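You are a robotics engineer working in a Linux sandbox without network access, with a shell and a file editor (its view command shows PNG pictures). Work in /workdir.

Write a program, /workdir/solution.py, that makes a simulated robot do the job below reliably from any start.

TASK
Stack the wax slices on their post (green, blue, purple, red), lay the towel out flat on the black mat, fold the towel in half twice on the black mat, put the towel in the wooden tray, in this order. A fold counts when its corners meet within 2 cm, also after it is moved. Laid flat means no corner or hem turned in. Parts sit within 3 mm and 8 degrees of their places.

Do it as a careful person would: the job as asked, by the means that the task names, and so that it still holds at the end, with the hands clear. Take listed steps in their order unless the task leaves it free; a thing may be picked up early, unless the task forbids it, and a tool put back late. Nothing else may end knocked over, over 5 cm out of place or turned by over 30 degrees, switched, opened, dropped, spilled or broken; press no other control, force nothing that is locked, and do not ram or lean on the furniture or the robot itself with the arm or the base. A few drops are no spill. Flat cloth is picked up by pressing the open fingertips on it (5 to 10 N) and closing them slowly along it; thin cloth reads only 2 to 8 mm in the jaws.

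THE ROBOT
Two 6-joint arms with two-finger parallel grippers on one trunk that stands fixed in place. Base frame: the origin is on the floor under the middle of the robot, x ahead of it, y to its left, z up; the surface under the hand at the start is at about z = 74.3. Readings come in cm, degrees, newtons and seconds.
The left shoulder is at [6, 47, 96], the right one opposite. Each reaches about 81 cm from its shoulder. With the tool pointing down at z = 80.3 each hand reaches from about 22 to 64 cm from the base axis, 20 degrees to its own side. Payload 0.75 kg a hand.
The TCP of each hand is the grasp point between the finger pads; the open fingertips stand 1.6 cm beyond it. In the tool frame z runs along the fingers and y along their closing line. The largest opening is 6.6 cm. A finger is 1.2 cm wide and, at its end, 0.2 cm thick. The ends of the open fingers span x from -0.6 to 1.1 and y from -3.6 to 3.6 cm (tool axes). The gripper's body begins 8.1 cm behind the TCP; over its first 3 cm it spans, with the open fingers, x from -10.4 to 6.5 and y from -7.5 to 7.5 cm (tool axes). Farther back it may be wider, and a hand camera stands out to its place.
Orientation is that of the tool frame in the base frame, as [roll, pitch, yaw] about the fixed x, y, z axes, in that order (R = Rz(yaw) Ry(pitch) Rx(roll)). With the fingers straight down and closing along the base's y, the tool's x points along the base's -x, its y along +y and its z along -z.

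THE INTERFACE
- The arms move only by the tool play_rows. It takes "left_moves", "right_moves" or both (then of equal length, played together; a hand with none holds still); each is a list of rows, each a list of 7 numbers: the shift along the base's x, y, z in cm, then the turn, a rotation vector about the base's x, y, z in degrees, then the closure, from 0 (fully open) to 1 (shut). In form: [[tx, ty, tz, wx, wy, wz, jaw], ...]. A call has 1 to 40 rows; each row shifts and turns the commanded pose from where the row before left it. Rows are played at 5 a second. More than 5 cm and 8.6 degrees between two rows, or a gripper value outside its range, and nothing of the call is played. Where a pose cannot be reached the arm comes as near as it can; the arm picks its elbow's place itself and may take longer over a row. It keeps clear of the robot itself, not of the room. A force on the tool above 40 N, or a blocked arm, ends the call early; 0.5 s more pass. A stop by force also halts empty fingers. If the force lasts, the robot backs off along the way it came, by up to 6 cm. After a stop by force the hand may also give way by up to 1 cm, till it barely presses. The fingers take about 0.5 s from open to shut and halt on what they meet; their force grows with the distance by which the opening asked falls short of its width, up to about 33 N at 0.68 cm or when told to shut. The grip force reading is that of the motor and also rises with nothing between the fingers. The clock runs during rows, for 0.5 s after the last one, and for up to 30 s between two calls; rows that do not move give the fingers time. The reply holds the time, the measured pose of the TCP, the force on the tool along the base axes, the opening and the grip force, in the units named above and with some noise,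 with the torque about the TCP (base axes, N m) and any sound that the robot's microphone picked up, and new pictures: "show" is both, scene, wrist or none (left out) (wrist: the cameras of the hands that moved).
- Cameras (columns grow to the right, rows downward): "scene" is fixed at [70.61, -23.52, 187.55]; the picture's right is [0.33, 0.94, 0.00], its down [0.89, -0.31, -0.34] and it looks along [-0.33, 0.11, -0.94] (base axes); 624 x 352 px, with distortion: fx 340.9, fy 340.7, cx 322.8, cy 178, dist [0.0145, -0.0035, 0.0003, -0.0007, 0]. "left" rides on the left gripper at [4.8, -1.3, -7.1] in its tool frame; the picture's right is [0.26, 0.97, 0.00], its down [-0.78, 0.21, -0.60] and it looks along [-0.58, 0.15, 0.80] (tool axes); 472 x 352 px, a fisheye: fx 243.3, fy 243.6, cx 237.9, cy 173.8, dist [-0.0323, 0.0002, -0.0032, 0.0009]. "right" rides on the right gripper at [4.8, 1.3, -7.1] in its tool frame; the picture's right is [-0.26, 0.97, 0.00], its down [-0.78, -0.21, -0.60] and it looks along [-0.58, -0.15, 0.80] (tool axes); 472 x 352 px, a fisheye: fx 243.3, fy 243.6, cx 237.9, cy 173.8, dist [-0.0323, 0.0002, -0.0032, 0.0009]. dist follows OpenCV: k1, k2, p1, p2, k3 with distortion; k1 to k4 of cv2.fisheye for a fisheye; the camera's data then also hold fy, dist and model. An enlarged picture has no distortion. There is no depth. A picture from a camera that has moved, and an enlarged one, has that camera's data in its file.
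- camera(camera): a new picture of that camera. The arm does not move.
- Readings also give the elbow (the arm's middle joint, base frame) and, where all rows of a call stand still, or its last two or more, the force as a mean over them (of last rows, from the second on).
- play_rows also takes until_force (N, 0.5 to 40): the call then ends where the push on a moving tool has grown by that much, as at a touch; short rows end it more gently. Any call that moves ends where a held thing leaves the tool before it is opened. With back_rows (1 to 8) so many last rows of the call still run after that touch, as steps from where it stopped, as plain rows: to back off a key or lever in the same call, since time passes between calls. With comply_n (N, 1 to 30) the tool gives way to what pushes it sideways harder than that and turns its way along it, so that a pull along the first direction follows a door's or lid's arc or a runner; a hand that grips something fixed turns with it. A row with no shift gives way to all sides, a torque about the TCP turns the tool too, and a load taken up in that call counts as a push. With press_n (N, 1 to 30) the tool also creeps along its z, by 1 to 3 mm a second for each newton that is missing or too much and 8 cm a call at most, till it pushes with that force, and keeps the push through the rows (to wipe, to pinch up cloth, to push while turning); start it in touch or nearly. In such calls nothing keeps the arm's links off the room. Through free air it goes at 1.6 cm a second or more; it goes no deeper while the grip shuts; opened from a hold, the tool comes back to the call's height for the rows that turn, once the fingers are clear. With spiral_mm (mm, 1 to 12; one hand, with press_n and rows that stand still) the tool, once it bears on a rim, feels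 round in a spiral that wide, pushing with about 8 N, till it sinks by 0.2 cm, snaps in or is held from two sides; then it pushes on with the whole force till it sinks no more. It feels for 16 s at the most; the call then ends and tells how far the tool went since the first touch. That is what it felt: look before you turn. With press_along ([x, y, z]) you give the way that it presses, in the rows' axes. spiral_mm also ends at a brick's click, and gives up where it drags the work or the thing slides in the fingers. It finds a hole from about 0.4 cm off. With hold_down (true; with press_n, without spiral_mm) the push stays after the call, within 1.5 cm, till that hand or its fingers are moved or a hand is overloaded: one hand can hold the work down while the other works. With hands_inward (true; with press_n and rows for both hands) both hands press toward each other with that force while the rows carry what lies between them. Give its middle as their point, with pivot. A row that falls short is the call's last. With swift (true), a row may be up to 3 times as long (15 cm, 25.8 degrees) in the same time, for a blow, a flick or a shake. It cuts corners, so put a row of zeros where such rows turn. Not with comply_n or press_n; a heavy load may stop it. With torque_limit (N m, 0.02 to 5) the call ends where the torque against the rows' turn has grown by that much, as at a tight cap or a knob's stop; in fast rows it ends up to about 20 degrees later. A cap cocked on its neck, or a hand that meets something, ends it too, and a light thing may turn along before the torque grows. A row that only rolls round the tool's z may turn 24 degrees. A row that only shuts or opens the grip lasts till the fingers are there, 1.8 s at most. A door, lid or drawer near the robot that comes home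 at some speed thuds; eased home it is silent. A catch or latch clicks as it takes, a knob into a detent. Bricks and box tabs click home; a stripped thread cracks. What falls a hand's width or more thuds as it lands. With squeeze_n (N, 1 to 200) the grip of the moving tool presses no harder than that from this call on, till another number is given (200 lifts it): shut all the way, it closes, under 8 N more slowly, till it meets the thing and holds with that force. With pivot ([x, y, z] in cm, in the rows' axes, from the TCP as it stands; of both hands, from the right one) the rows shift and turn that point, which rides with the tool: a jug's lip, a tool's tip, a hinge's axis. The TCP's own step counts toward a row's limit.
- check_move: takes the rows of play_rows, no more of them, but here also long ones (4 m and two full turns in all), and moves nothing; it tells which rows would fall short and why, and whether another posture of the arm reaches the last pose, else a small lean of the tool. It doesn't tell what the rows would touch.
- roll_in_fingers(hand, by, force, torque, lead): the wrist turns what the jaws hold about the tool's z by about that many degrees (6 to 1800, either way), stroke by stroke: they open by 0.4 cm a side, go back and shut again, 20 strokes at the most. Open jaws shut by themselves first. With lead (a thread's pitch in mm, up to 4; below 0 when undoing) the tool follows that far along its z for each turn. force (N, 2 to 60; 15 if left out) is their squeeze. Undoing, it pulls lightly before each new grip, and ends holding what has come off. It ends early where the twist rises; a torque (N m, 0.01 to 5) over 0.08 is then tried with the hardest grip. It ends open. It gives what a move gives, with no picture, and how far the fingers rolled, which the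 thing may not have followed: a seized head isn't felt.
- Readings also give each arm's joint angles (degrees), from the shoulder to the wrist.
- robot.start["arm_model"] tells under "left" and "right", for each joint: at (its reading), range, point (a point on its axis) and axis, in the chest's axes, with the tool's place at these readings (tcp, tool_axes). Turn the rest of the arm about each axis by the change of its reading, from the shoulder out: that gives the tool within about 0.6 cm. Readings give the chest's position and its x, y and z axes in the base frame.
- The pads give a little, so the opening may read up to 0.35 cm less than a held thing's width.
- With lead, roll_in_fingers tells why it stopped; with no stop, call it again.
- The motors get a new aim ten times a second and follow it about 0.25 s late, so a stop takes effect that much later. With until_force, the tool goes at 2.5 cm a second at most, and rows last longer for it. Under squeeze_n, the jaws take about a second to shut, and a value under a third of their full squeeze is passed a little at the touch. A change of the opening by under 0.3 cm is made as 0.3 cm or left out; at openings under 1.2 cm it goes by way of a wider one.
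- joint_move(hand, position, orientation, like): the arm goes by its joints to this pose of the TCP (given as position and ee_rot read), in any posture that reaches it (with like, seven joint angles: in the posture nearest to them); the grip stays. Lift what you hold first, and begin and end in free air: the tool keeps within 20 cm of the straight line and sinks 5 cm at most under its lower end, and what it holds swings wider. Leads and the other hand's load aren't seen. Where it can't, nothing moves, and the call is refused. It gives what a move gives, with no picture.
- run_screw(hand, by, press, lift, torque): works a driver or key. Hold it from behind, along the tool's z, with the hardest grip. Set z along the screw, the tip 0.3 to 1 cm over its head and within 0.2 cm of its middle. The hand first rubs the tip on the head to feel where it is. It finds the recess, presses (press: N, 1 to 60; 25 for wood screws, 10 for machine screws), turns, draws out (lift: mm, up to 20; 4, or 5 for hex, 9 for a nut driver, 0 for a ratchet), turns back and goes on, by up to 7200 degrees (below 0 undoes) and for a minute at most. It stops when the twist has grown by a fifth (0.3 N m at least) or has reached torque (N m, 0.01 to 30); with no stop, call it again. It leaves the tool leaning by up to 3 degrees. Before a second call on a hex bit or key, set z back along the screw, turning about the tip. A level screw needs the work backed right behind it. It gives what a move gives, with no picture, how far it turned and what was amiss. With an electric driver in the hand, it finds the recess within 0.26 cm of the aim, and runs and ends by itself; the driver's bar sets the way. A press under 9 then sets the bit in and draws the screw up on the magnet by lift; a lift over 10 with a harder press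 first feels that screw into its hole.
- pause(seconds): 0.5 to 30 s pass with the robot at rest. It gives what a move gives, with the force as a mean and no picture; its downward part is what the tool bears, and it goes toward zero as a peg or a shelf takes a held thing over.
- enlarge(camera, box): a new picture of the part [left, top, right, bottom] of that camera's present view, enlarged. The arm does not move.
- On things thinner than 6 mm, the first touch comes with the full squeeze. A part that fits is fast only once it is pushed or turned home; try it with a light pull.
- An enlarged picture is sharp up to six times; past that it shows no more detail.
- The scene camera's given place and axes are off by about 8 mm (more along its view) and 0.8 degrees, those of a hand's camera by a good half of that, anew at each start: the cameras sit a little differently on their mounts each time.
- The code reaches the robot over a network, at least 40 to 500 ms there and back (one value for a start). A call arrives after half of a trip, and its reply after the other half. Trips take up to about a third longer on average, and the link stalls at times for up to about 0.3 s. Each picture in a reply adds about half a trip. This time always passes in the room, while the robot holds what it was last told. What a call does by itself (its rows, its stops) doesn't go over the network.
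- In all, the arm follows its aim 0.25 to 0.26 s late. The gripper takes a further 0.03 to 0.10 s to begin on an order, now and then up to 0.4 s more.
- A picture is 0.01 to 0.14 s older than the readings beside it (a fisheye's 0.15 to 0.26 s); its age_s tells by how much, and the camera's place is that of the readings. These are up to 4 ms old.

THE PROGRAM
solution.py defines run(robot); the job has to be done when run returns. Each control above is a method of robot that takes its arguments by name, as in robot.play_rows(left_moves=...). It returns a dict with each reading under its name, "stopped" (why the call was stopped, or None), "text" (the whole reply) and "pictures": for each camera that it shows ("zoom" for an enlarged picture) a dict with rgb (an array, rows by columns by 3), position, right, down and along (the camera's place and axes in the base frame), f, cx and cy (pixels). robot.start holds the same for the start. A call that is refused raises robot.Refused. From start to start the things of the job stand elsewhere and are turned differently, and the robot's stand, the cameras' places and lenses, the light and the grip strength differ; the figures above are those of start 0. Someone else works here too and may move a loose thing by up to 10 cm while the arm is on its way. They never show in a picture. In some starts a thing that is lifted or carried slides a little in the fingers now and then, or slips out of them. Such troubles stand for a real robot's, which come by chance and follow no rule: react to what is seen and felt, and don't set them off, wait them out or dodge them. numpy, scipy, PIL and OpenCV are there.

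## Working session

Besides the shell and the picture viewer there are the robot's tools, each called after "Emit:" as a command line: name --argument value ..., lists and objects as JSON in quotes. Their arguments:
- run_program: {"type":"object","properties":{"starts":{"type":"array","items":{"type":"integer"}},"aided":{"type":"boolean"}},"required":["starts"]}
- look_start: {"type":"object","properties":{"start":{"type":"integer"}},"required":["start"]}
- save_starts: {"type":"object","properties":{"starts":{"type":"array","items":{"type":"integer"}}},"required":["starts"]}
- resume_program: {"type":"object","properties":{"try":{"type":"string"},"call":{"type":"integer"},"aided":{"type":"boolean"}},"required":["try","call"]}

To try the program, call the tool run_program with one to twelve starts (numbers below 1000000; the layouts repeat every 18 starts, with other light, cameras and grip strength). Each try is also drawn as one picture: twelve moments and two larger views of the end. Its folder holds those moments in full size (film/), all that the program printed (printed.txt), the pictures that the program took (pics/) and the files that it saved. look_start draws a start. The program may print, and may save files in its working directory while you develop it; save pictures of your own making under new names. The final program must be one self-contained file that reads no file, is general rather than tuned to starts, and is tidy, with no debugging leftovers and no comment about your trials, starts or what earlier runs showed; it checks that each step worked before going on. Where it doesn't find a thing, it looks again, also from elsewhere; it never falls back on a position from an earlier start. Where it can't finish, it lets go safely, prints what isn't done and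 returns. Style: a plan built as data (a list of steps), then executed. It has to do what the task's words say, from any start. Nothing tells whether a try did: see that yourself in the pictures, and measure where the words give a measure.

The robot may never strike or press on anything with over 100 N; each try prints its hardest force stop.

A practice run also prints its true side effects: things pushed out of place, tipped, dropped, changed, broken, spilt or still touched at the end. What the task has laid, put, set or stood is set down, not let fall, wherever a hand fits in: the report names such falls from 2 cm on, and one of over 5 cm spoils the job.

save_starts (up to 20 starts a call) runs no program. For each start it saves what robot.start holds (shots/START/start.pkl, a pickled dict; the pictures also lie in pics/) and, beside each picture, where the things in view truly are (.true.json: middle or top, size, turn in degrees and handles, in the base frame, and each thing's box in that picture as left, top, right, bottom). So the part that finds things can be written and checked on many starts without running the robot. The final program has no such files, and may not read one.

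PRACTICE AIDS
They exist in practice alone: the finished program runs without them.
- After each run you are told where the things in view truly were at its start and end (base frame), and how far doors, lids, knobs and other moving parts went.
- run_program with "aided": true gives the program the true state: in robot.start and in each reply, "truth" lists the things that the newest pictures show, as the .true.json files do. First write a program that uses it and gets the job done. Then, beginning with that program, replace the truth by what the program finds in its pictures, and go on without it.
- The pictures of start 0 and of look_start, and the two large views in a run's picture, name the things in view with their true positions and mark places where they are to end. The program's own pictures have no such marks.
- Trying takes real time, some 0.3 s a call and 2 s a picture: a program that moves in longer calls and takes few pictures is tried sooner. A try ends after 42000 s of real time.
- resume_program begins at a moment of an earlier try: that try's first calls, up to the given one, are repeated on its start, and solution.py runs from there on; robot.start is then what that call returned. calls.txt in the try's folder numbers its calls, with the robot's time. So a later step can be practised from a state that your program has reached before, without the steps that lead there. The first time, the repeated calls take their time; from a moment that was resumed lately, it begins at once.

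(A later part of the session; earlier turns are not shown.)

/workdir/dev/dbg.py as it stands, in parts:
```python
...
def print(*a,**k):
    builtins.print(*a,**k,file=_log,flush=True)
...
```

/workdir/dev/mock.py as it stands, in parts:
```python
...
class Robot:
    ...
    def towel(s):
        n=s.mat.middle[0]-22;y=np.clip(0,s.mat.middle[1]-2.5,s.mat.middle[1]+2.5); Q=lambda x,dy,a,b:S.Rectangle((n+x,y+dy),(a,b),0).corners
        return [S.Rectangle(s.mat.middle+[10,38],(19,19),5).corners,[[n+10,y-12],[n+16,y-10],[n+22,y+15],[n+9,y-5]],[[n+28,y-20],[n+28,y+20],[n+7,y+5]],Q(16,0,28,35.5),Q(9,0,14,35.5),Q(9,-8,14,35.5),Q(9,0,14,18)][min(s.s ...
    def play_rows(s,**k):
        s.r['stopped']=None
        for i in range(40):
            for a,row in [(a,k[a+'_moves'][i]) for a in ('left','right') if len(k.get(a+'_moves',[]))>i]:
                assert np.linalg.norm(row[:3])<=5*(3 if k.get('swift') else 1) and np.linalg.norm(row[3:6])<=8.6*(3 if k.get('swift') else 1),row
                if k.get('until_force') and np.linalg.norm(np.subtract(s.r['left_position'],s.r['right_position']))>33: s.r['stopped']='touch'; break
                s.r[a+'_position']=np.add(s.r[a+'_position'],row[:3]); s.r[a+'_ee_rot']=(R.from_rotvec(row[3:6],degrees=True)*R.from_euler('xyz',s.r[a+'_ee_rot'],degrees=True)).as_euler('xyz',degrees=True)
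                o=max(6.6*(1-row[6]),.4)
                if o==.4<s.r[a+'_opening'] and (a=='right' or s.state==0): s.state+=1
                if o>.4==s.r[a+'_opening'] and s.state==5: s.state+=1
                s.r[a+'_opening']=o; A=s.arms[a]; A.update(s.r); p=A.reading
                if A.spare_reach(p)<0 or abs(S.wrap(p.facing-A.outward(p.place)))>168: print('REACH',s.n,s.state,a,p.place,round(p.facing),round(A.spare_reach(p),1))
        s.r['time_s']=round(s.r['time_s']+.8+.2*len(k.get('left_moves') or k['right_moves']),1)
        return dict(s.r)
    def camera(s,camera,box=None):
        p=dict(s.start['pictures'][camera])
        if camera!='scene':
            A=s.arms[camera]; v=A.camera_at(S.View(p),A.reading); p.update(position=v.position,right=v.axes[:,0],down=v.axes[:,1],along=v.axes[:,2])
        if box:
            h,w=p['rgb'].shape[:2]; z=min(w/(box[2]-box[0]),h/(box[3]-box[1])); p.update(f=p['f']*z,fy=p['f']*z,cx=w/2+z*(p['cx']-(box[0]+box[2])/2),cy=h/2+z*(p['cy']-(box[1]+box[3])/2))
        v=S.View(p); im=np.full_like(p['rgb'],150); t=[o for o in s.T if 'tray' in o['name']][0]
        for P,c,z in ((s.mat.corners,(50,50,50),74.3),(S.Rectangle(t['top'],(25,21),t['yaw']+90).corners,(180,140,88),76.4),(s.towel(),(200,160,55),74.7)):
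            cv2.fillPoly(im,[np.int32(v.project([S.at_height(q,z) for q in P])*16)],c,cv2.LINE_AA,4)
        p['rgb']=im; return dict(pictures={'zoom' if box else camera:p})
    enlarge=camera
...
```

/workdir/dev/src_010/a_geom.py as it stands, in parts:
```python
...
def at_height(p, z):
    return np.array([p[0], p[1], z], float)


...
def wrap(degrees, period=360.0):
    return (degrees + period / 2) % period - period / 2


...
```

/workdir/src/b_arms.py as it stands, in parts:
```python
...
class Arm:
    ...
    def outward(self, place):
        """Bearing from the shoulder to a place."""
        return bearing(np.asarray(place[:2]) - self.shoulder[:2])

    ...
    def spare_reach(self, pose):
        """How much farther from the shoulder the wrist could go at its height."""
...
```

```bash
cd /workdir; python3 - <<'E'
p='dev/mock.py'; s=open(p).read()
s=s.replace("p['rgb']=im; return dict(pictures={'zoom' if box else camera:p})","""c=np.array([S.at_height(q,74.6) for q in s.towel()]); c=c[[0,0,3,3]] if s.state>3 else c
        p['rgb']=im; return dict(pictures={'zoom' if box else camera:p},truth=[dict(name='towel',own_corners=c.round(1).tolist())])""")
s=s.replace("if A.spare_reach(p)<0 or abs(S.wrap(p.facing-A.outward(p.place)))>168: print(","if (A.spare_reach(p)<0 or abs(S.wrap(p.facing-A.outward(p.place)))>168) and (s.state,a) not in s.told: s.told.add((s.state,a)); print(")
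s=s.replace("s.n=n\n","s.n=n; s.told=set()\n").replace("np.clip(0,s.mat.middle[1]-2.5,s.mat.middle[1]+2.5)","np.clip(-10,s.mat.middle[1]-2.2,s.mat.middle[1]+2.2)")
open(p,'w').write(s)
E
python3 -W ignore dev/mock.py 0 1 11 16 7| head -20; grep -E "TRIAL|NUDGE|OFFS" /tmp/mock/log.txt | cut -c1-100| tail -18; grep -A22 "STEP first" /tmp/mock/log.txt | cut -c1-70 | tail -24
```

```text
0 done 12 296.6
1 done 12 297.6
11 done 12 298.2
16 done 13 298.4
7 done 12 297.2
TRIAL 6 l 0 op 0.4 0.4 bite 3.0 z 73.6 lift [0. 0.] here [0. 0.] [0. 0.] far [0. 0.] moved 0.0
TRIAL 7 r 0 op 0.4 0.4 bite 6.9 z 74.0 lift [0. 0.] here [0. 0.] [0. 0.] far [0. 0.] moved 0.0
OFFSETS 0 [0. 0. 0.] [0. 0. 0.] bottom [28.5  7.8] [ 28.5 -27.8]
NUDGE left 0 want [-0.8   1.39] went [-0.8   1.39  0.  ] z 75.5
NUDGE right 0 want [ 1.6 -0. ] went [1.6 0.  0. ] z 75.5
OFFSETS 1 [0. 0. 0.] [0. 0. 0.] bottom [28.5 -1. ] [ 28.5 -19. ]
NUDGE left 0 want [0. 0.] went [0. 0. 0.] z 75.5
NUDGE right 0 want [0. 0.] went [0. 0. 0.] z 75.5
OFFSETS 2 [0. 0. 0.] [0. 0. 0.] bottom [28.5 -1. ] [ 28.5 -19. ]
TRIAL 6 r 0 op 0.4 0.4 bite 3.0 z 73.6 lift [0. 0.] here [0. 0.] [0. 0.] far [0. 0.] moved 0.0
TRIAL 7 l 0 op 0.4 0.4 bite 6.9 z 74.0 lift [0. 0.] here [0. 0.] [0. 0.] far [0. 0.] moved 0.0
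TRIAL 8 r 0 op 0.4 0.4 bite 3.2 z 73.3 lift [0. 0.] here [0. 0.] [0. 0.] far [0. 0.] moved 0.0
TRIAL 0 l 0 op 0.4 0.4 bite 3.8 z 73.6 lift [0. 0.] here [0. 0.] [0. 0.] far [0. 0.] moved 0.0
TRIAL 1 r 0 op 0.4 0.4 bite 5.2 z 73.6 lift [0. 0.] here [0. 0.] [0. 0.] far [0. 0.] moved 0.0
TRIAL 2 l 0 op 0.4 0.4 bite 5.4 z 73.1 lift [0. 0.] here [0. 0.] [0. 0.] far [0. 0.] moved 0.0
TRIAL 3 r 0 op 0.4 0.4 bite 5.3 z 74.0 lift [0. 0.] here [0. 0.] [0. 0.] far [0. 0.] moved 0.0
TRIAL 4 l 0 op 0.4 0.4 bite 5.0 z 74.0 lift [0. 0.] here [0. 0.] [0. 0.] far [0. 0.] moved 0.0
TRIAL 5 r 0 op 0.4 0.4 bite 5.3 z 74.0 lift [0. 0.] here [0. 0.] [0. 0.] far [0. 0.] moved 0.0
--
STEP first_fold
  #43 t=95.4 rt=8 l n=17 at [53.77  8.89 82.37] f=-45 l=20 err [ 0. -0
  #43 t=95.4 rt=8 r n=17 at [ 55.7  -26.9   82.85] f=45 l=0 err [ 0.  
  #44 view 234 left [[28.5, -27.8, 74.6], [56.5, -27.8, 74.6], [56.5, 
CORRECT left [56.55  7.8 ] [56.53  7.77]
  #45 view 235 right [[28.5, -27.8, 74.6], [56.5, -27.8, 74.6], [56.5,
CORRECT right [ 56.55 -27.75] [ 56.55 -27.74]
  #46 t=97.0 rt=8 l n=4 at [55.68  6.92 76.65] f=-45 l=20 err [ 0.  0.
  #46 t=97.0 rt=8 r n=4 at [ 55.7  -26.89  76.65] f=45 l=0 err [0. 0. 
  #47 t=98.2 rt=8 l n=2 at [55.68  6.92 74.25] f=-45 l=20 err [ 0.  0.
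  #47 t=98.2 rt=8 r n=2 at [ 55.7  -26.89  74.25] f=45 l=0 err [ 0.  0
HOLD [-2.19 -2.19]
HOLD [-2.19  2.19]
  #48 t=100.4 rt=8 l n=7 at [54.88  6.11 74.25] f=-45 l=20 err [ 0.  0
  #48 t=100.4 rt=8 r n=7 at [ 54.9  -26.08  74.25] f=45 l=0 err [ 0.  
  #49 t=101.8 rt=8 l n=3 at [54.88  6.11 78.75] f=-45 l=20 err [ 0.  0
  #49 t=101.8 rt=8 r n=3 at [ 54.9  -26.08  78.75] f=45 l=0 err [ 0.  
  #50 t=105.6 rt=8 l n=15 at [33.93  5.86 78.74] f=-123 l=31 err [ 0. 
  #50 t=105.6 rt=8 r n=15 at [ 33.93 -24.93  78.74] f=-236 l=31 err [ 
  #51 view 236 left [[28.5, -27.8, 74.6], [28.5, -27.8, 74.6], [28.5, 
TARGET [28.5  7.8] [28.52  7.73]
  #52 view 237 right [[28.5, -27.8, 74.6], [28.5, -27.8, 74.6], [28.5,
TARGET [ 28.5  -27.75] [ 28.53 -27.69]
```

Emit:
run_program --starts '[0,1,2,3,5,6,7,8,10,11,14,16]' --aided true

```text
start 0: the program ran to its end; ended at 338 s after 212 calls; force stops 7, the hardest at 53 N; side effects: none; picture: runs/011_start0/film.png
truly, at the start (base frame, cm): stepped ring post middle [26.9, 22.3, 78.7], turned 158.0 degrees; wax ring slice middle [36.7, 22.1, 74.6], turned -35.0 degrees; wax ring slice middle [36.1, 31.9, 74.6], turned -65.0 degrees; wax ring slice middle [40.1, 39.3, 74.6], turned 171.0 degrees; wax ring slice middle [28.0, 38.2, 74.6], turned -97.0 degrees; towel middle [58.0, 34.2, 76.0], its own corners [[52.7, 45.3, 78.3], [48.8, 29.0, 79.6], [64.9, 23.2, 78.2], [69.0, 41.7, 74.7]], 38% lying open; black mat top [48.5, -5.0, 74.3], turned -90.0 degrees; wooden tray top [48.5, -46.0, 74.5], turned -98.0 degrees; washing tub middle [58.2, 34.2, 76.5], turned -101.0 degrees
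truly, at the end (base frame, cm): stepped ring post middle [26.9, 22.3, 78.7], turned 158.0 degrees; wax ring slice middle [36.7, 22.1, 74.6], turned -35.0 degrees; wax ring slice middle [36.1, 31.9, 74.6], turned -65.0 degrees; wax ring slice middle [40.1, 39.3, 74.6], turned 171.0 degrees; wax ring slice middle [28.0, 38.2, 74.6], turned -97.0 degrees; towel middle [35.7, -11.8, 75.0], its own corners [[30.0, 8.3, 74.7], [29.0, 4.5, 75.1], [31.7, -29.1, 75.3], [28.2, -27.8, 74.9]], 50% lying open; black mat top [48.5, -5.0, 74.3], turned -90.0 degrees; wooden tray top [48.5, -46.0, 74.5], turned -98.0 degrees; wooden tray middle [48.5, -46.0, 75.2], turned -98.0 degrees; red tape gun middle [44.9, 78.5, 76.9], turned 10.0 degrees

start 1: the program ran to its end; ended at 300 s after 179 calls; force stops 3, the hardest at 52 N; side effects: none; picture: runs/011_start1/film.png
truly, at the start (base frame, cm): stepped ring post middle [40.6, 28.2, 78.7], turned 93.0 degrees; wax ring slice middle [38.7, 52.4, 74.6], turned 159.0 degrees; wax ring slice middle [34.0, 38.8, 74.6], turned -140.0 degrees; wax ring slice middle [35.9, 46.5, 74.6], turned 55.0 degrees; wax ring slice middle [42.6, 42.0, 74.6], turned 164.0 degrees; towel middle [65.2, 38.6, 76.0], its own corners [[54.7, 45.0, 78.3], [60.4, 29.2, 79.6], [77.0, 33.1, 78.2], [70.4, 50.8, 74.7]], 38% lying open; black mat top [53.5, 0.0, 74.3], turned -90.0 degrees; wooden tray top [47.7, -40.9, 74.5], turned -100.0 degrees
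truly, at the end (base frame, cm): stepped ring post middle [40.6, 28.2, 78.7], turned 93.0 degrees; wax ring slice middle [38.7, 52.4, 74.6], turned 159.0 degrees; wax ring slice middle [34.0, 38.8, 74.6], turned -140.0 degrees; wax ring slice middle [35.9, 46.5, 74.6], turned 55.0 degrees; wax ring slice middle [42.6, 42.0, 74.6], turned 164.0 degrees; towel middle [39.5, -1.2, 75.0], its own corners [[31.8, 14.7, 75.4], [30.7, 17.0, 74.6], [33.1, -18.6, 74.6], [36.3, -16.1, 75.1]], 52% lying open; black mat top [53.5, 0.0, 74.3], turned -90.0 degrees; wooden tray top [47.7, -40.9, 74.5], turned -100.0 degrees; wooden tray middle [47.7, -40.9, 75.2], turned -100.0 degrees; red tape gun middle [49.9, 83.5, 76.9], turned 10.0 degrees

start 2: the program ran to its end; ended at 360 s after 212 calls; force stops 5, the hardest at 48 N; side effects: none; picture: runs/011_start2/film.png
truly, at the start (base frame, cm): stepped ring post middle [38.9, 26.3, 78.7], turned 0.0 degrees; wax ring slice middle [45.3, 42.4, 74.6], turned 171.0 degrees; wax ring slice middle [39.1, 48.8, 74.6], turned 129.0 degrees; wax ring slice middle [30.4, 25.7, 74.6], turned -126.0 degrees; wax ring slice middle [39.8, 34.8, 74.6], turned 164.0 degrees; towel middle [62.5, 30.8, 76.0], its own corners [[55.5, 40.9, 78.3], [54.2, 24.2, 79.6], [70.9, 20.9, 78.2], [72.3, 39.8, 74.7]], 38% lying open; black mat top [53.5, -5.0, 74.3], turned -90.0 degrees; wooden tray top [50.4, -45.8, 74.5], turned -95.0 degrees
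truly, at the end (base frame, cm): stepped ring post middle [38.9, 26.3, 78.7], turned 0.0 degrees; wax ring slice middle [45.3, 42.4, 74.6], turned 171.0 degrees; wax ring slice middle [39.1, 48.8, 74.6], turned 129.0 degrees; wax ring slice middle [30.4, 25.7, 74.6], turned -126.0 degrees; wax ring slice middle [39.8, 34.8, 74.6], turned 164.0 degrees; towel middle [40.4, -12.2, 75.0], its own corners [[32.3, 6.2, 74.9], [34.0, 5.9, 75.2], [35.6, -29.6, 77.2], [36.5, -29.2, 74.5]], 52% lying open; black mat top [53.5, -5.0, 74.3], turned -90.0 degrees; wooden tray top [50.4, -45.8, 74.5], turned -95.0 degrees; wooden tray middle [50.4, -45.8, 75.2], turned -95.0 degrees; red tape gun middle [49.9, 78.5, 76.9], turned 10.0 degrees

start 3: the program ran to its end; ended at 260 s after 208 calls; force stops 6, the hardest at 52 N; side effects: none; picture: runs/011_start3/film.png
truly, at the start (base frame, cm): stepped ring post middle [32.0, 20.3, 78.7], turned -123.0 degrees; wax ring slice middle [38.8, 35.0, 74.6], turned -143.0 degrees; wax ring slice middle [27.4, 40.8, 74.6], turned -116.0 degrees; wax ring slice middle [30.6, 34.8, 74.6], turned -62.0 degrees; wax ring slice middle [34.6, 29.0, 74.6], turned 113.0 degrees; towel middle [55.2, 28.1, 76.0], its own corners [[49.0, 38.8, 78.3], [46.4, 22.2, 79.6], [62.8, 17.6, 78.2], [65.6, 36.4, 74.7]], 38% lying open; black mat top [48.5, -10.0, 74.3], turned -90.0 degrees; wooden tray top [40.7, -48.4, 74.5], turned -76.0 degrees; washing tub middle [55.4, 28.1, 76.5], turned -97.0 degrees
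truly, at the end (base frame, cm): stepped ring post middle [32.0, 20.3, 78.7], turned -123.0 degrees; wax ring slice middle [38.8, 35.0, 74.6], turned -143.0 degrees; wax ring slice middle [27.4, 40.8, 74.6], turned -116.0 degrees; wax ring slice middle [30.6, 34.8, 74.6], turned -62.0 degrees; wax ring slice middle [34.6, 29.0, 74.6], turned 113.0 degrees; towel middle [36.9, -27.5, 75.0], its own corners [[26.8, -9.6, 74.7], [28.8, -12.7, 75.7], [34.7, -45.4, 75.1], [30.5, -45.4, 74.8]], 56% lying open; black mat top [48.5, -10.0, 74.3], turned -90.0 degrees; wooden tray top [42.7, -55.2, 74.5], turned -74.0 degrees; wooden tray middle [42.7, -55.2, 75.2], turned -74.0 degrees; washing tub middle [55.5, 29.7, 76.5], turned -94.0 degrees

start 5: the program ran to its end; ended at 397 s after 222 calls; force stops 5, the hardest at 53 N; side effects: none; picture: runs/011_start5/film.png
truly, at the start (base frame, cm): stepped ring post middle [41.0, 26.3, 78.7], turned -98.0 degrees; wax ring slice middle [41.2, 39.4, 74.6], turned 124.0 degrees; wax ring slice middle [35.3, 46.8, 74.6], turned -45.0 degrees; wax ring slice middle [32.5, 24.1, 74.6], turned -74.0 degrees; wax ring slice middle [34.5, 34.7, 74.6], turned -5.0 degrees; towel middle [61.3, 33.6, 76.0], its own corners [[52.9, 42.6, 78.3], [54.1, 25.9, 79.6], [71.1, 25.1, 78.2], [69.7, 44.0, 74.7]], 38% lying open; black mat top [53.5, -5.0, 74.3], turned -90.0 degrees; wooden tray top [45.5, -45.1, 74.5], turned -105.0 degrees; washing tub middle [61.5, 33.7, 76.5], turned -84.0 degrees
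truly, at the end (base frame, cm): stepped ring post middle [41.0, 26.3, 78.7], turned -98.0 degrees; wax ring slice middle [41.2, 39.4, 74.6], turned 124.0 degrees; wax ring slice middle [35.3, 46.8, 74.6], turned -45.0 degrees; wax ring slice middle [32.5, 24.1, 74.6], turned -74.0 degrees; wax ring slice middle [34.5, 34.7, 74.6], turned -5.0 degrees; towel middle [39.7, -16.0, 74.9], its own corners [[33.5, 1.9, 75.2], [34.0, 3.0, 74.6], [32.1, -32.8, 74.4], [35.0, -34.0, 75.1]], 53% lying open; black mat top [53.5, -5.0, 74.3], turned -90.0 degrees; wooden tray top [46.9, -49.5, 74.5], turned -98.0 degrees; wooden tray middle [46.9, -49.5, 75.2], turned -98.0 degrees; red tape gun middle [49.9, 78.5, 76.9], turned 10.0 degrees

start 6: the program ran to its end; ended at 232 s after 133 calls; force stops 2, the hardest at 48 N; side effects: none; picture: runs/011_start6/film.png
truly, at the start (base frame, cm): stepped ring post middle [34.8, 27.1, 78.7], turned -86.0 degrees; wax ring slice middle [38.7, 43.4, 74.6], turned 118.0 degrees; wax ring slice middle [30.4, 45.9, 74.6], turned -50.0 degrees; wax ring slice middle [38.3, 37.3, 74.6], turned 42.0 degrees; wax ring slice middle [26.5, 22.1, 74.6], turned 29.0 degrees; towel middle [54.8, 32.9, 76.0], its own corners [[47.0, 42.4, 78.3], [47.1, 25.6, 79.6], [64.0, 23.7, 78.2], [63.8, 42.7, 74.7]], 38% lying open; black mat top [48.5, -5.0, 74.3], turned -90.0 degrees; wooden tray top [46.3, -43.2, 74.5], turned -86.0 degrees; washing tub middle [55.0, 32.9, 76.5], turned -88.0 degrees
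truly, at the end (base frame, cm): stepped ring post middle [34.8, 27.1, 78.7], turned -86.0 degrees; wax ring slice middle [38.7, 43.4, 74.6], turned 118.0 degrees; wax ring slice middle [30.4, 45.9, 74.6], turned -50.0 degrees; wax ring slice middle [38.3, 37.3, 74.6], turned 42.0 degrees; wax ring slice middle [26.5, 22.1, 74.6], turned 29.0 degrees; towel middle [33.8, -10.9, 75.1], its own corners [[27.5, 9.0, 74.6], [28.4, 6.4, 75.5], [28.5, -28.9, 75.0], [24.8, -26.6, 75.6]], 52% lying open; black mat top [48.5, -5.0, 74.3], turned -90.0 degrees; wooden tray top [46.3, -43.2, 74.5], turned -86.0 degrees; wooden tray middle [46.3, -43.2, 75.2], turned -86.0 degrees; red tape gun middle [44.9, 78.5, 76.9], turned 10.0 degrees

start 7: the program ran to its end; ended at 321 s after 222 calls; force stops 6, the hardest at 49 N; side effects: none; picture: runs/011_start7/film.png
truly, at the start (base frame, cm): stepped ring post middle [28.7, 19.0, 78.7], turned -78.0 degrees; wax ring slice middle [34.4, 41.5, 74.6], turned 149.0 degrees; wax ring slice middle [37.3, 30.6, 74.6], turned -170.0 degrees; wax ring slice middle [31.5, 33.7, 74.6], turned -9.0 degrees; wax ring slice middle [39.8, 22.0, 74.6], turned -68.0 degrees; towel middle [56.2, 27.8, 76.0], its own corners [[50.4, 38.6, 78.3], [47.3, 22.1, 79.6], [63.6, 17.0, 78.2], [66.9, 35.7, 74.7]], 38% lying open; black mat top [48.5, -10.0, 74.3], turned -90.0 degrees; wooden tray top [53.3, -49.6, 74.5], turned -71.0 degrees; washing tub middle [56.4, 27.8, 76.5], turned -99.0 degrees; red tape gun middle [44.9, 73.5, 76.9], turned 10.0 degrees
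truly, at the end (base frame, cm): stepped ring post middle [28.7, 19.0, 78.7], turned -78.0 degrees; wax ring slice middle [34.4, 41.5, 74.6], turned 149.0 degrees; wax ring slice middle [37.3, 30.6, 74.6], turned -170.0 degrees; wax ring slice middle [31.5, 33.7, 74.6], turned -9.0 degrees; wax ring slice middle [39.8, 22.0, 74.6], turned -68.0 degrees; towel middle [36.7, -18.6, 75.0], its own corners [[30.4, 0.7, 74.9], [31.7, -1.0, 75.3], [31.7, -36.8, 74.5], [29.5, -35.0, 75.1]], 51% lying open; black mat top [48.5, -10.0, 74.3], turned -90.0 degrees; wooden tray top [53.4, -49.8, 74.5], turned -71.0 degrees; red tape gun middle [44.9, 73.5, 76.9], turned 10.0 degrees; wooden tray middle [53.4, -49.8, 75.2], turned -71.0 degrees

start 8: the program ran to its end; ended at 271 s after 169 calls; force stops 1, the hardest at 54 N; side effects: none; picture: runs/011_start8/film.png
truly, at the start (base frame, cm): stepped ring post middle [34.1, 28.8, 78.7], turned -85.0 degrees; wax ring slice middle [28.9, 42.5, 74.6], turned 179.0 degrees; wax ring slice middle [38.4, 51.4, 74.6], turned 84.0 degrees; wax ring slice middle [34.7, 40.7, 74.6], turned -142.0 degrees; wax ring slice middle [30.6, 50.2, 74.6], turned 107.0 degrees; towel middle [54.2, 36.4, 76.0], its own corners [[45.7, 45.3, 78.3], [47.1, 28.6, 79.6], [64.2, 28.0, 78.2], [62.4, 46.9, 74.7]], 38% lying open; black mat top [48.5, 0.0, 74.3], turned -90.0 degrees; wooden tray top [43.8, -38.3, 74.5], turned -90.0 degrees; washing tub middle [54.4, 36.4, 76.5], turned -83.0 degrees
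truly, at the end (base frame, cm): stepped ring post middle [34.1, 28.8, 78.7], turned -85.0 degrees; wax ring slice middle [28.9, 42.5, 74.6], turned 179.0 degrees; wax ring slice middle [38.4, 51.4, 74.6], turned 84.0 degrees; wax ring slice middle [34.7, 40.7, 74.6], turned -142.0 degrees; wax ring slice middle [30.6, 50.2, 74.6], turned 107.0 degrees; towel middle [31.7, -7.4, 74.9], its own corners [[24.8, 12.0, 74.5], [25.7, 10.0, 75.1], [26.5, -25.8, 74.3], [22.7, -23.5, 74.2]], 53% lying open; black mat top [48.5, 0.0, 74.3], turned -90.0 degrees; wooden tray top [43.8, -38.3, 74.5], turned -90.0 degrees; wooden tray middle [43.8, -38.3, 75.2], turned -90.0 degrees; red tape gun middle [44.9, 83.5, 76.9], turned 10.0 degrees; washing tub middle [54.3, 37.0, 76.5], turned -82.0 degrees

start 10: the program ran to its end; ended at 301 s after 143 calls; force stops 0; side effects: none; picture: runs/011_start10/film.png
truly, at the start (base frame, cm): stepped ring post middle [29.3, 25.4, 78.7], turned -85.0 degrees; wax ring slice middle [38.6, 33.2, 74.6], turned 136.0 degrees; wax ring slice middle [34.9, 17.5, 74.6], turned -54.0 degrees; wax ring slice middle [29.0, 41.6, 74.6], turned 6.0 degrees; wax ring slice middle [29.2, 33.3, 74.6], turned -96.0 degrees; towel middle [55.5, 30.4, 76.0], its own corners [[51.7, 42.1, 78.3], [45.6, 26.5, 79.6], [60.7, 18.5, 78.2], [67.4, 36.2, 74.7]], 38% lying open; black mat top [48.5, -10.0, 74.3], turned -90.0 degrees; wooden tray top [40.3, -49.1, 74.5], turned -82.0 degrees; washing tub middle [55.6, 30.3, 76.5], turned -109.0 degrees
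truly, at the end (base frame, cm): stepped ring post middle [29.3, 25.4, 78.7], turned -85.0 degrees; wax ring slice middle [38.6, 33.2, 74.6], turned 136.0 degrees; wax ring slice middle [34.9, 17.5, 74.6], turned -54.0 degrees; wax ring slice middle [29.0, 41.6, 74.6], turned 6.0 degrees; wax ring slice middle [29.2, 33.3, 74.6], turned -96.0 degrees; towel middle [43.2, -12.6, 74.8], its own corners [[28.3, 4.5, 74.7], [55.6, 4.9, 74.6], [52.3, -28.8, 74.6], [30.1, -30.9, 74.8]], 90% lying open; black mat top [48.5, -10.0, 74.3], turned -90.0 degrees; wooden tray top [40.3, -49.1, 74.5], turned -82.0 degrees; wooden tray middle [40.3, -49.1, 75.2], turned -82.0 degrees; red tape gun middle [44.9, 73.5, 76.9], turned 10.0 degrees
the towel does not lie flat

start 11: the program ran to its end; ended at 286 s after 191 calls; force stops 2, the hardest at 48 N; side effects: none; picture: runs/011_start11/film.png
truly, at the start (base frame, cm): stepped ring post middle [45.0, 28.4, 78.7], turned -83.0 degrees; wax ring slice middle [49.3, 47.6, 74.6], turned 131.0 degrees; wax ring slice middle [41.1, 38.4, 74.6], turned 164.0 degrees; wax ring slice middle [38.9, 48.8, 74.6], turned 139.0 degrees; wax ring slice middle [46.8, 40.9, 74.6], turned -125.0 degrees; towel middle [67.8, 37.3, 76.0], its own corners [[59.1, 45.9, 78.3], [60.8, 29.3, 79.6], [77.9, 29.1, 78.2], [75.7, 47.9, 74.7]], 38% lying open; black mat top [58.5, 0.0, 74.3], turned -90.0 degrees; wooden tray top [56.5, -41.0, 74.5], turned -77.0 degrees
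truly, at the end (base frame, cm): stepped ring post middle [45.0, 28.4, 78.7], turned -83.0 degrees; wax ring slice middle [49.3, 47.6, 74.6], turned 131.0 degrees; wax ring slice middle [41.1, 38.4, 74.6], turned 164.0 degrees; wax ring slice middle [38.9, 48.8, 74.6], turned 139.0 degrees; wax ring slice middle [46.8, 40.9, 74.6], turned -125.0 degrees; towel middle [46.9, -10.2, 74.9], its own corners [[38.8, 8.4, 74.6], [38.7, 6.6, 75.2], [44.2, -28.9, 74.9], [40.3, -26.8, 74.5]], 53% lying open; black mat top [58.5, 0.0, 74.3], turned -90.0 degrees; wooden tray top [56.5, -41.0, 74.5], turned -77.0 degrees; wooden tray middle [56.5, -41.0, 75.2], turned -77.0 degrees; red tape gun middle [54.9, 83.5, 76.9], turned 10.0 degrees

start 14: the program ran to its end; ended at 381 s after 228 calls; force stops 8, the hardest at 52 N; side effects: none; picture: runs/011_start14/film.png
truly, at the start (base frame, cm): stepped ring post middle [30.1, 27.7, 78.7], turned -84.0 degrees; wax ring slice middle [36.7, 51.0, 74.6], turned 111.0 degrees; wax ring slice middle [32.5, 42.2, 74.6], turned -163.0 degrees; wax ring slice middle [28.0, 36.3, 74.6], turned -120.0 degrees; wax ring slice middle [40.9, 40.5, 74.6], turned 52.0 degrees; towel middle [61.8, 37.5, 76.0], its own corners [[52.5, 45.6, 78.3], [55.4, 29.1, 79.6], [72.5, 30.1, 78.2], [69.0, 48.7, 74.7]], 38% lying open; black mat top [48.5, 0.0, 74.3], turned -90.0 degrees; wooden tray top [39.5, -39.7, 74.5], turned -97.0 degrees; washing tub middle [62.0, 37.6, 76.5], turned -78.0 degrees
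truly, at the end (base frame, cm): stepped ring post middle [30.1, 27.7, 78.7], turned -84.0 degrees; wax ring slice middle [36.7, 51.0, 74.6], turned 111.0 degrees; wax ring slice middle [32.5, 42.2, 74.6], turned -163.0 degrees; wax ring slice middle [28.0, 36.3, 74.6], turned -120.0 degrees; wax ring slice middle [40.9, 40.5, 74.6], turned 52.0 degrees; towel middle [33.0, -15.3, 75.1], its own corners [[28.2, 3.5, 75.1], [26.6, 2.8, 74.6], [26.6, -32.1, 74.3], [27.2, -31.3, 77.2]], 52% lying open; black mat top [48.5, 0.0, 74.3], turned -90.0 degrees; wooden tray top [41.6, -42.8, 74.5], turned -90.0 degrees; wooden tray middle [41.6, -42.8, 75.2], turned -90.0 degrees; red tape gun middle [44.9, 83.5, 76.9], turned 10.0 degrees

start 16: the program ran to its end; ended at 338 s after 218 calls; force stops 6, the hardest at 56 N; side effects: none; picture: runs/011_start16/film.png
truly, at the start (base frame, cm): stepped ring post middle [35.2, 14.2, 78.7], turned -106.0 degrees; wax ring slice middle [30.7, 31.7, 74.6], turned 166.0 degrees; wax ring slice middle [37.5, 30.2, 74.6], turned -95.0 degrees; wax ring slice middle [36.8, 23.6, 74.6], turned 153.0 degrees; wax ring slice middle [29.4, 23.0, 74.6], turned -16.0 degrees; towel middle [62.5, 21.3, 76.0], its own corners [[54.7, 30.8, 78.3], [54.8, 14.1, 79.6], [71.7, 12.2, 78.2], [71.5, 31.1, 74.7]], 38% lying open; black mat top [48.5, -15.0, 74.3], turned -90.0 degrees; wooden tray top [41.0, -54.2, 74.5], turned -84.0 degrees; washing tub middle [62.7, 21.3, 76.5], turned -88.0 degrees
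truly, at the end (base frame, cm): stepped ring post middle [35.2, 14.2, 78.7], turned -106.0 degrees; wax ring slice middle [30.7, 31.7, 74.6], turned 166.0 degrees; wax ring slice middle [37.5, 30.2, 74.6], turned -95.0 degrees; wax ring slice middle [36.8, 23.6, 74.6], turned 153.0 degrees; wax ring slice middle [29.4, 23.0, 74.6], turned -16.0 degrees; towel middle [35.9, -29.1, 75.1], its own corners [[29.6, -12.8, 75.2], [29.7, -9.8, 74.6], [28.9, -45.5, 74.3], [34.4, -35.3, 76.9]], 51% lying open; black mat top [48.5, -15.0, 74.3], turned -90.0 degrees; wooden tray top [41.3, -56.5, 74.5], turned -84.0 degrees; wooden tray middle [41.3, -56.5, 75.2], turned -84.0 degrees; red tape gun middle [44.9, 68.5, 76.9], turned 10.0 degrees; white carton back bottom flap middle [34.9, 94.6, 75.1], turned to 0.0 degrees (shut 90.0, open 0.0)
truly, parts that move: white carton right bottom flap turns from 90 (shut) to 0 (open) degrees: -0 at the start, -0 to -0 on the way, -0 at the end; white carton back bottom flap turns from 90 (shut) to 0 (open) degrees: 0 at the start, 0 to 0 on the way, 0 at the end; white carton right wall turns from 90 (shut) to 0 (open) degrees: 2 at the start, 2 to 2 on the way, 2 at the end; white carton back wall turns from 90 (shut) to 0 (open) degrees: 178 at the start, 178 to 178 on the way, 178 at the end
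```

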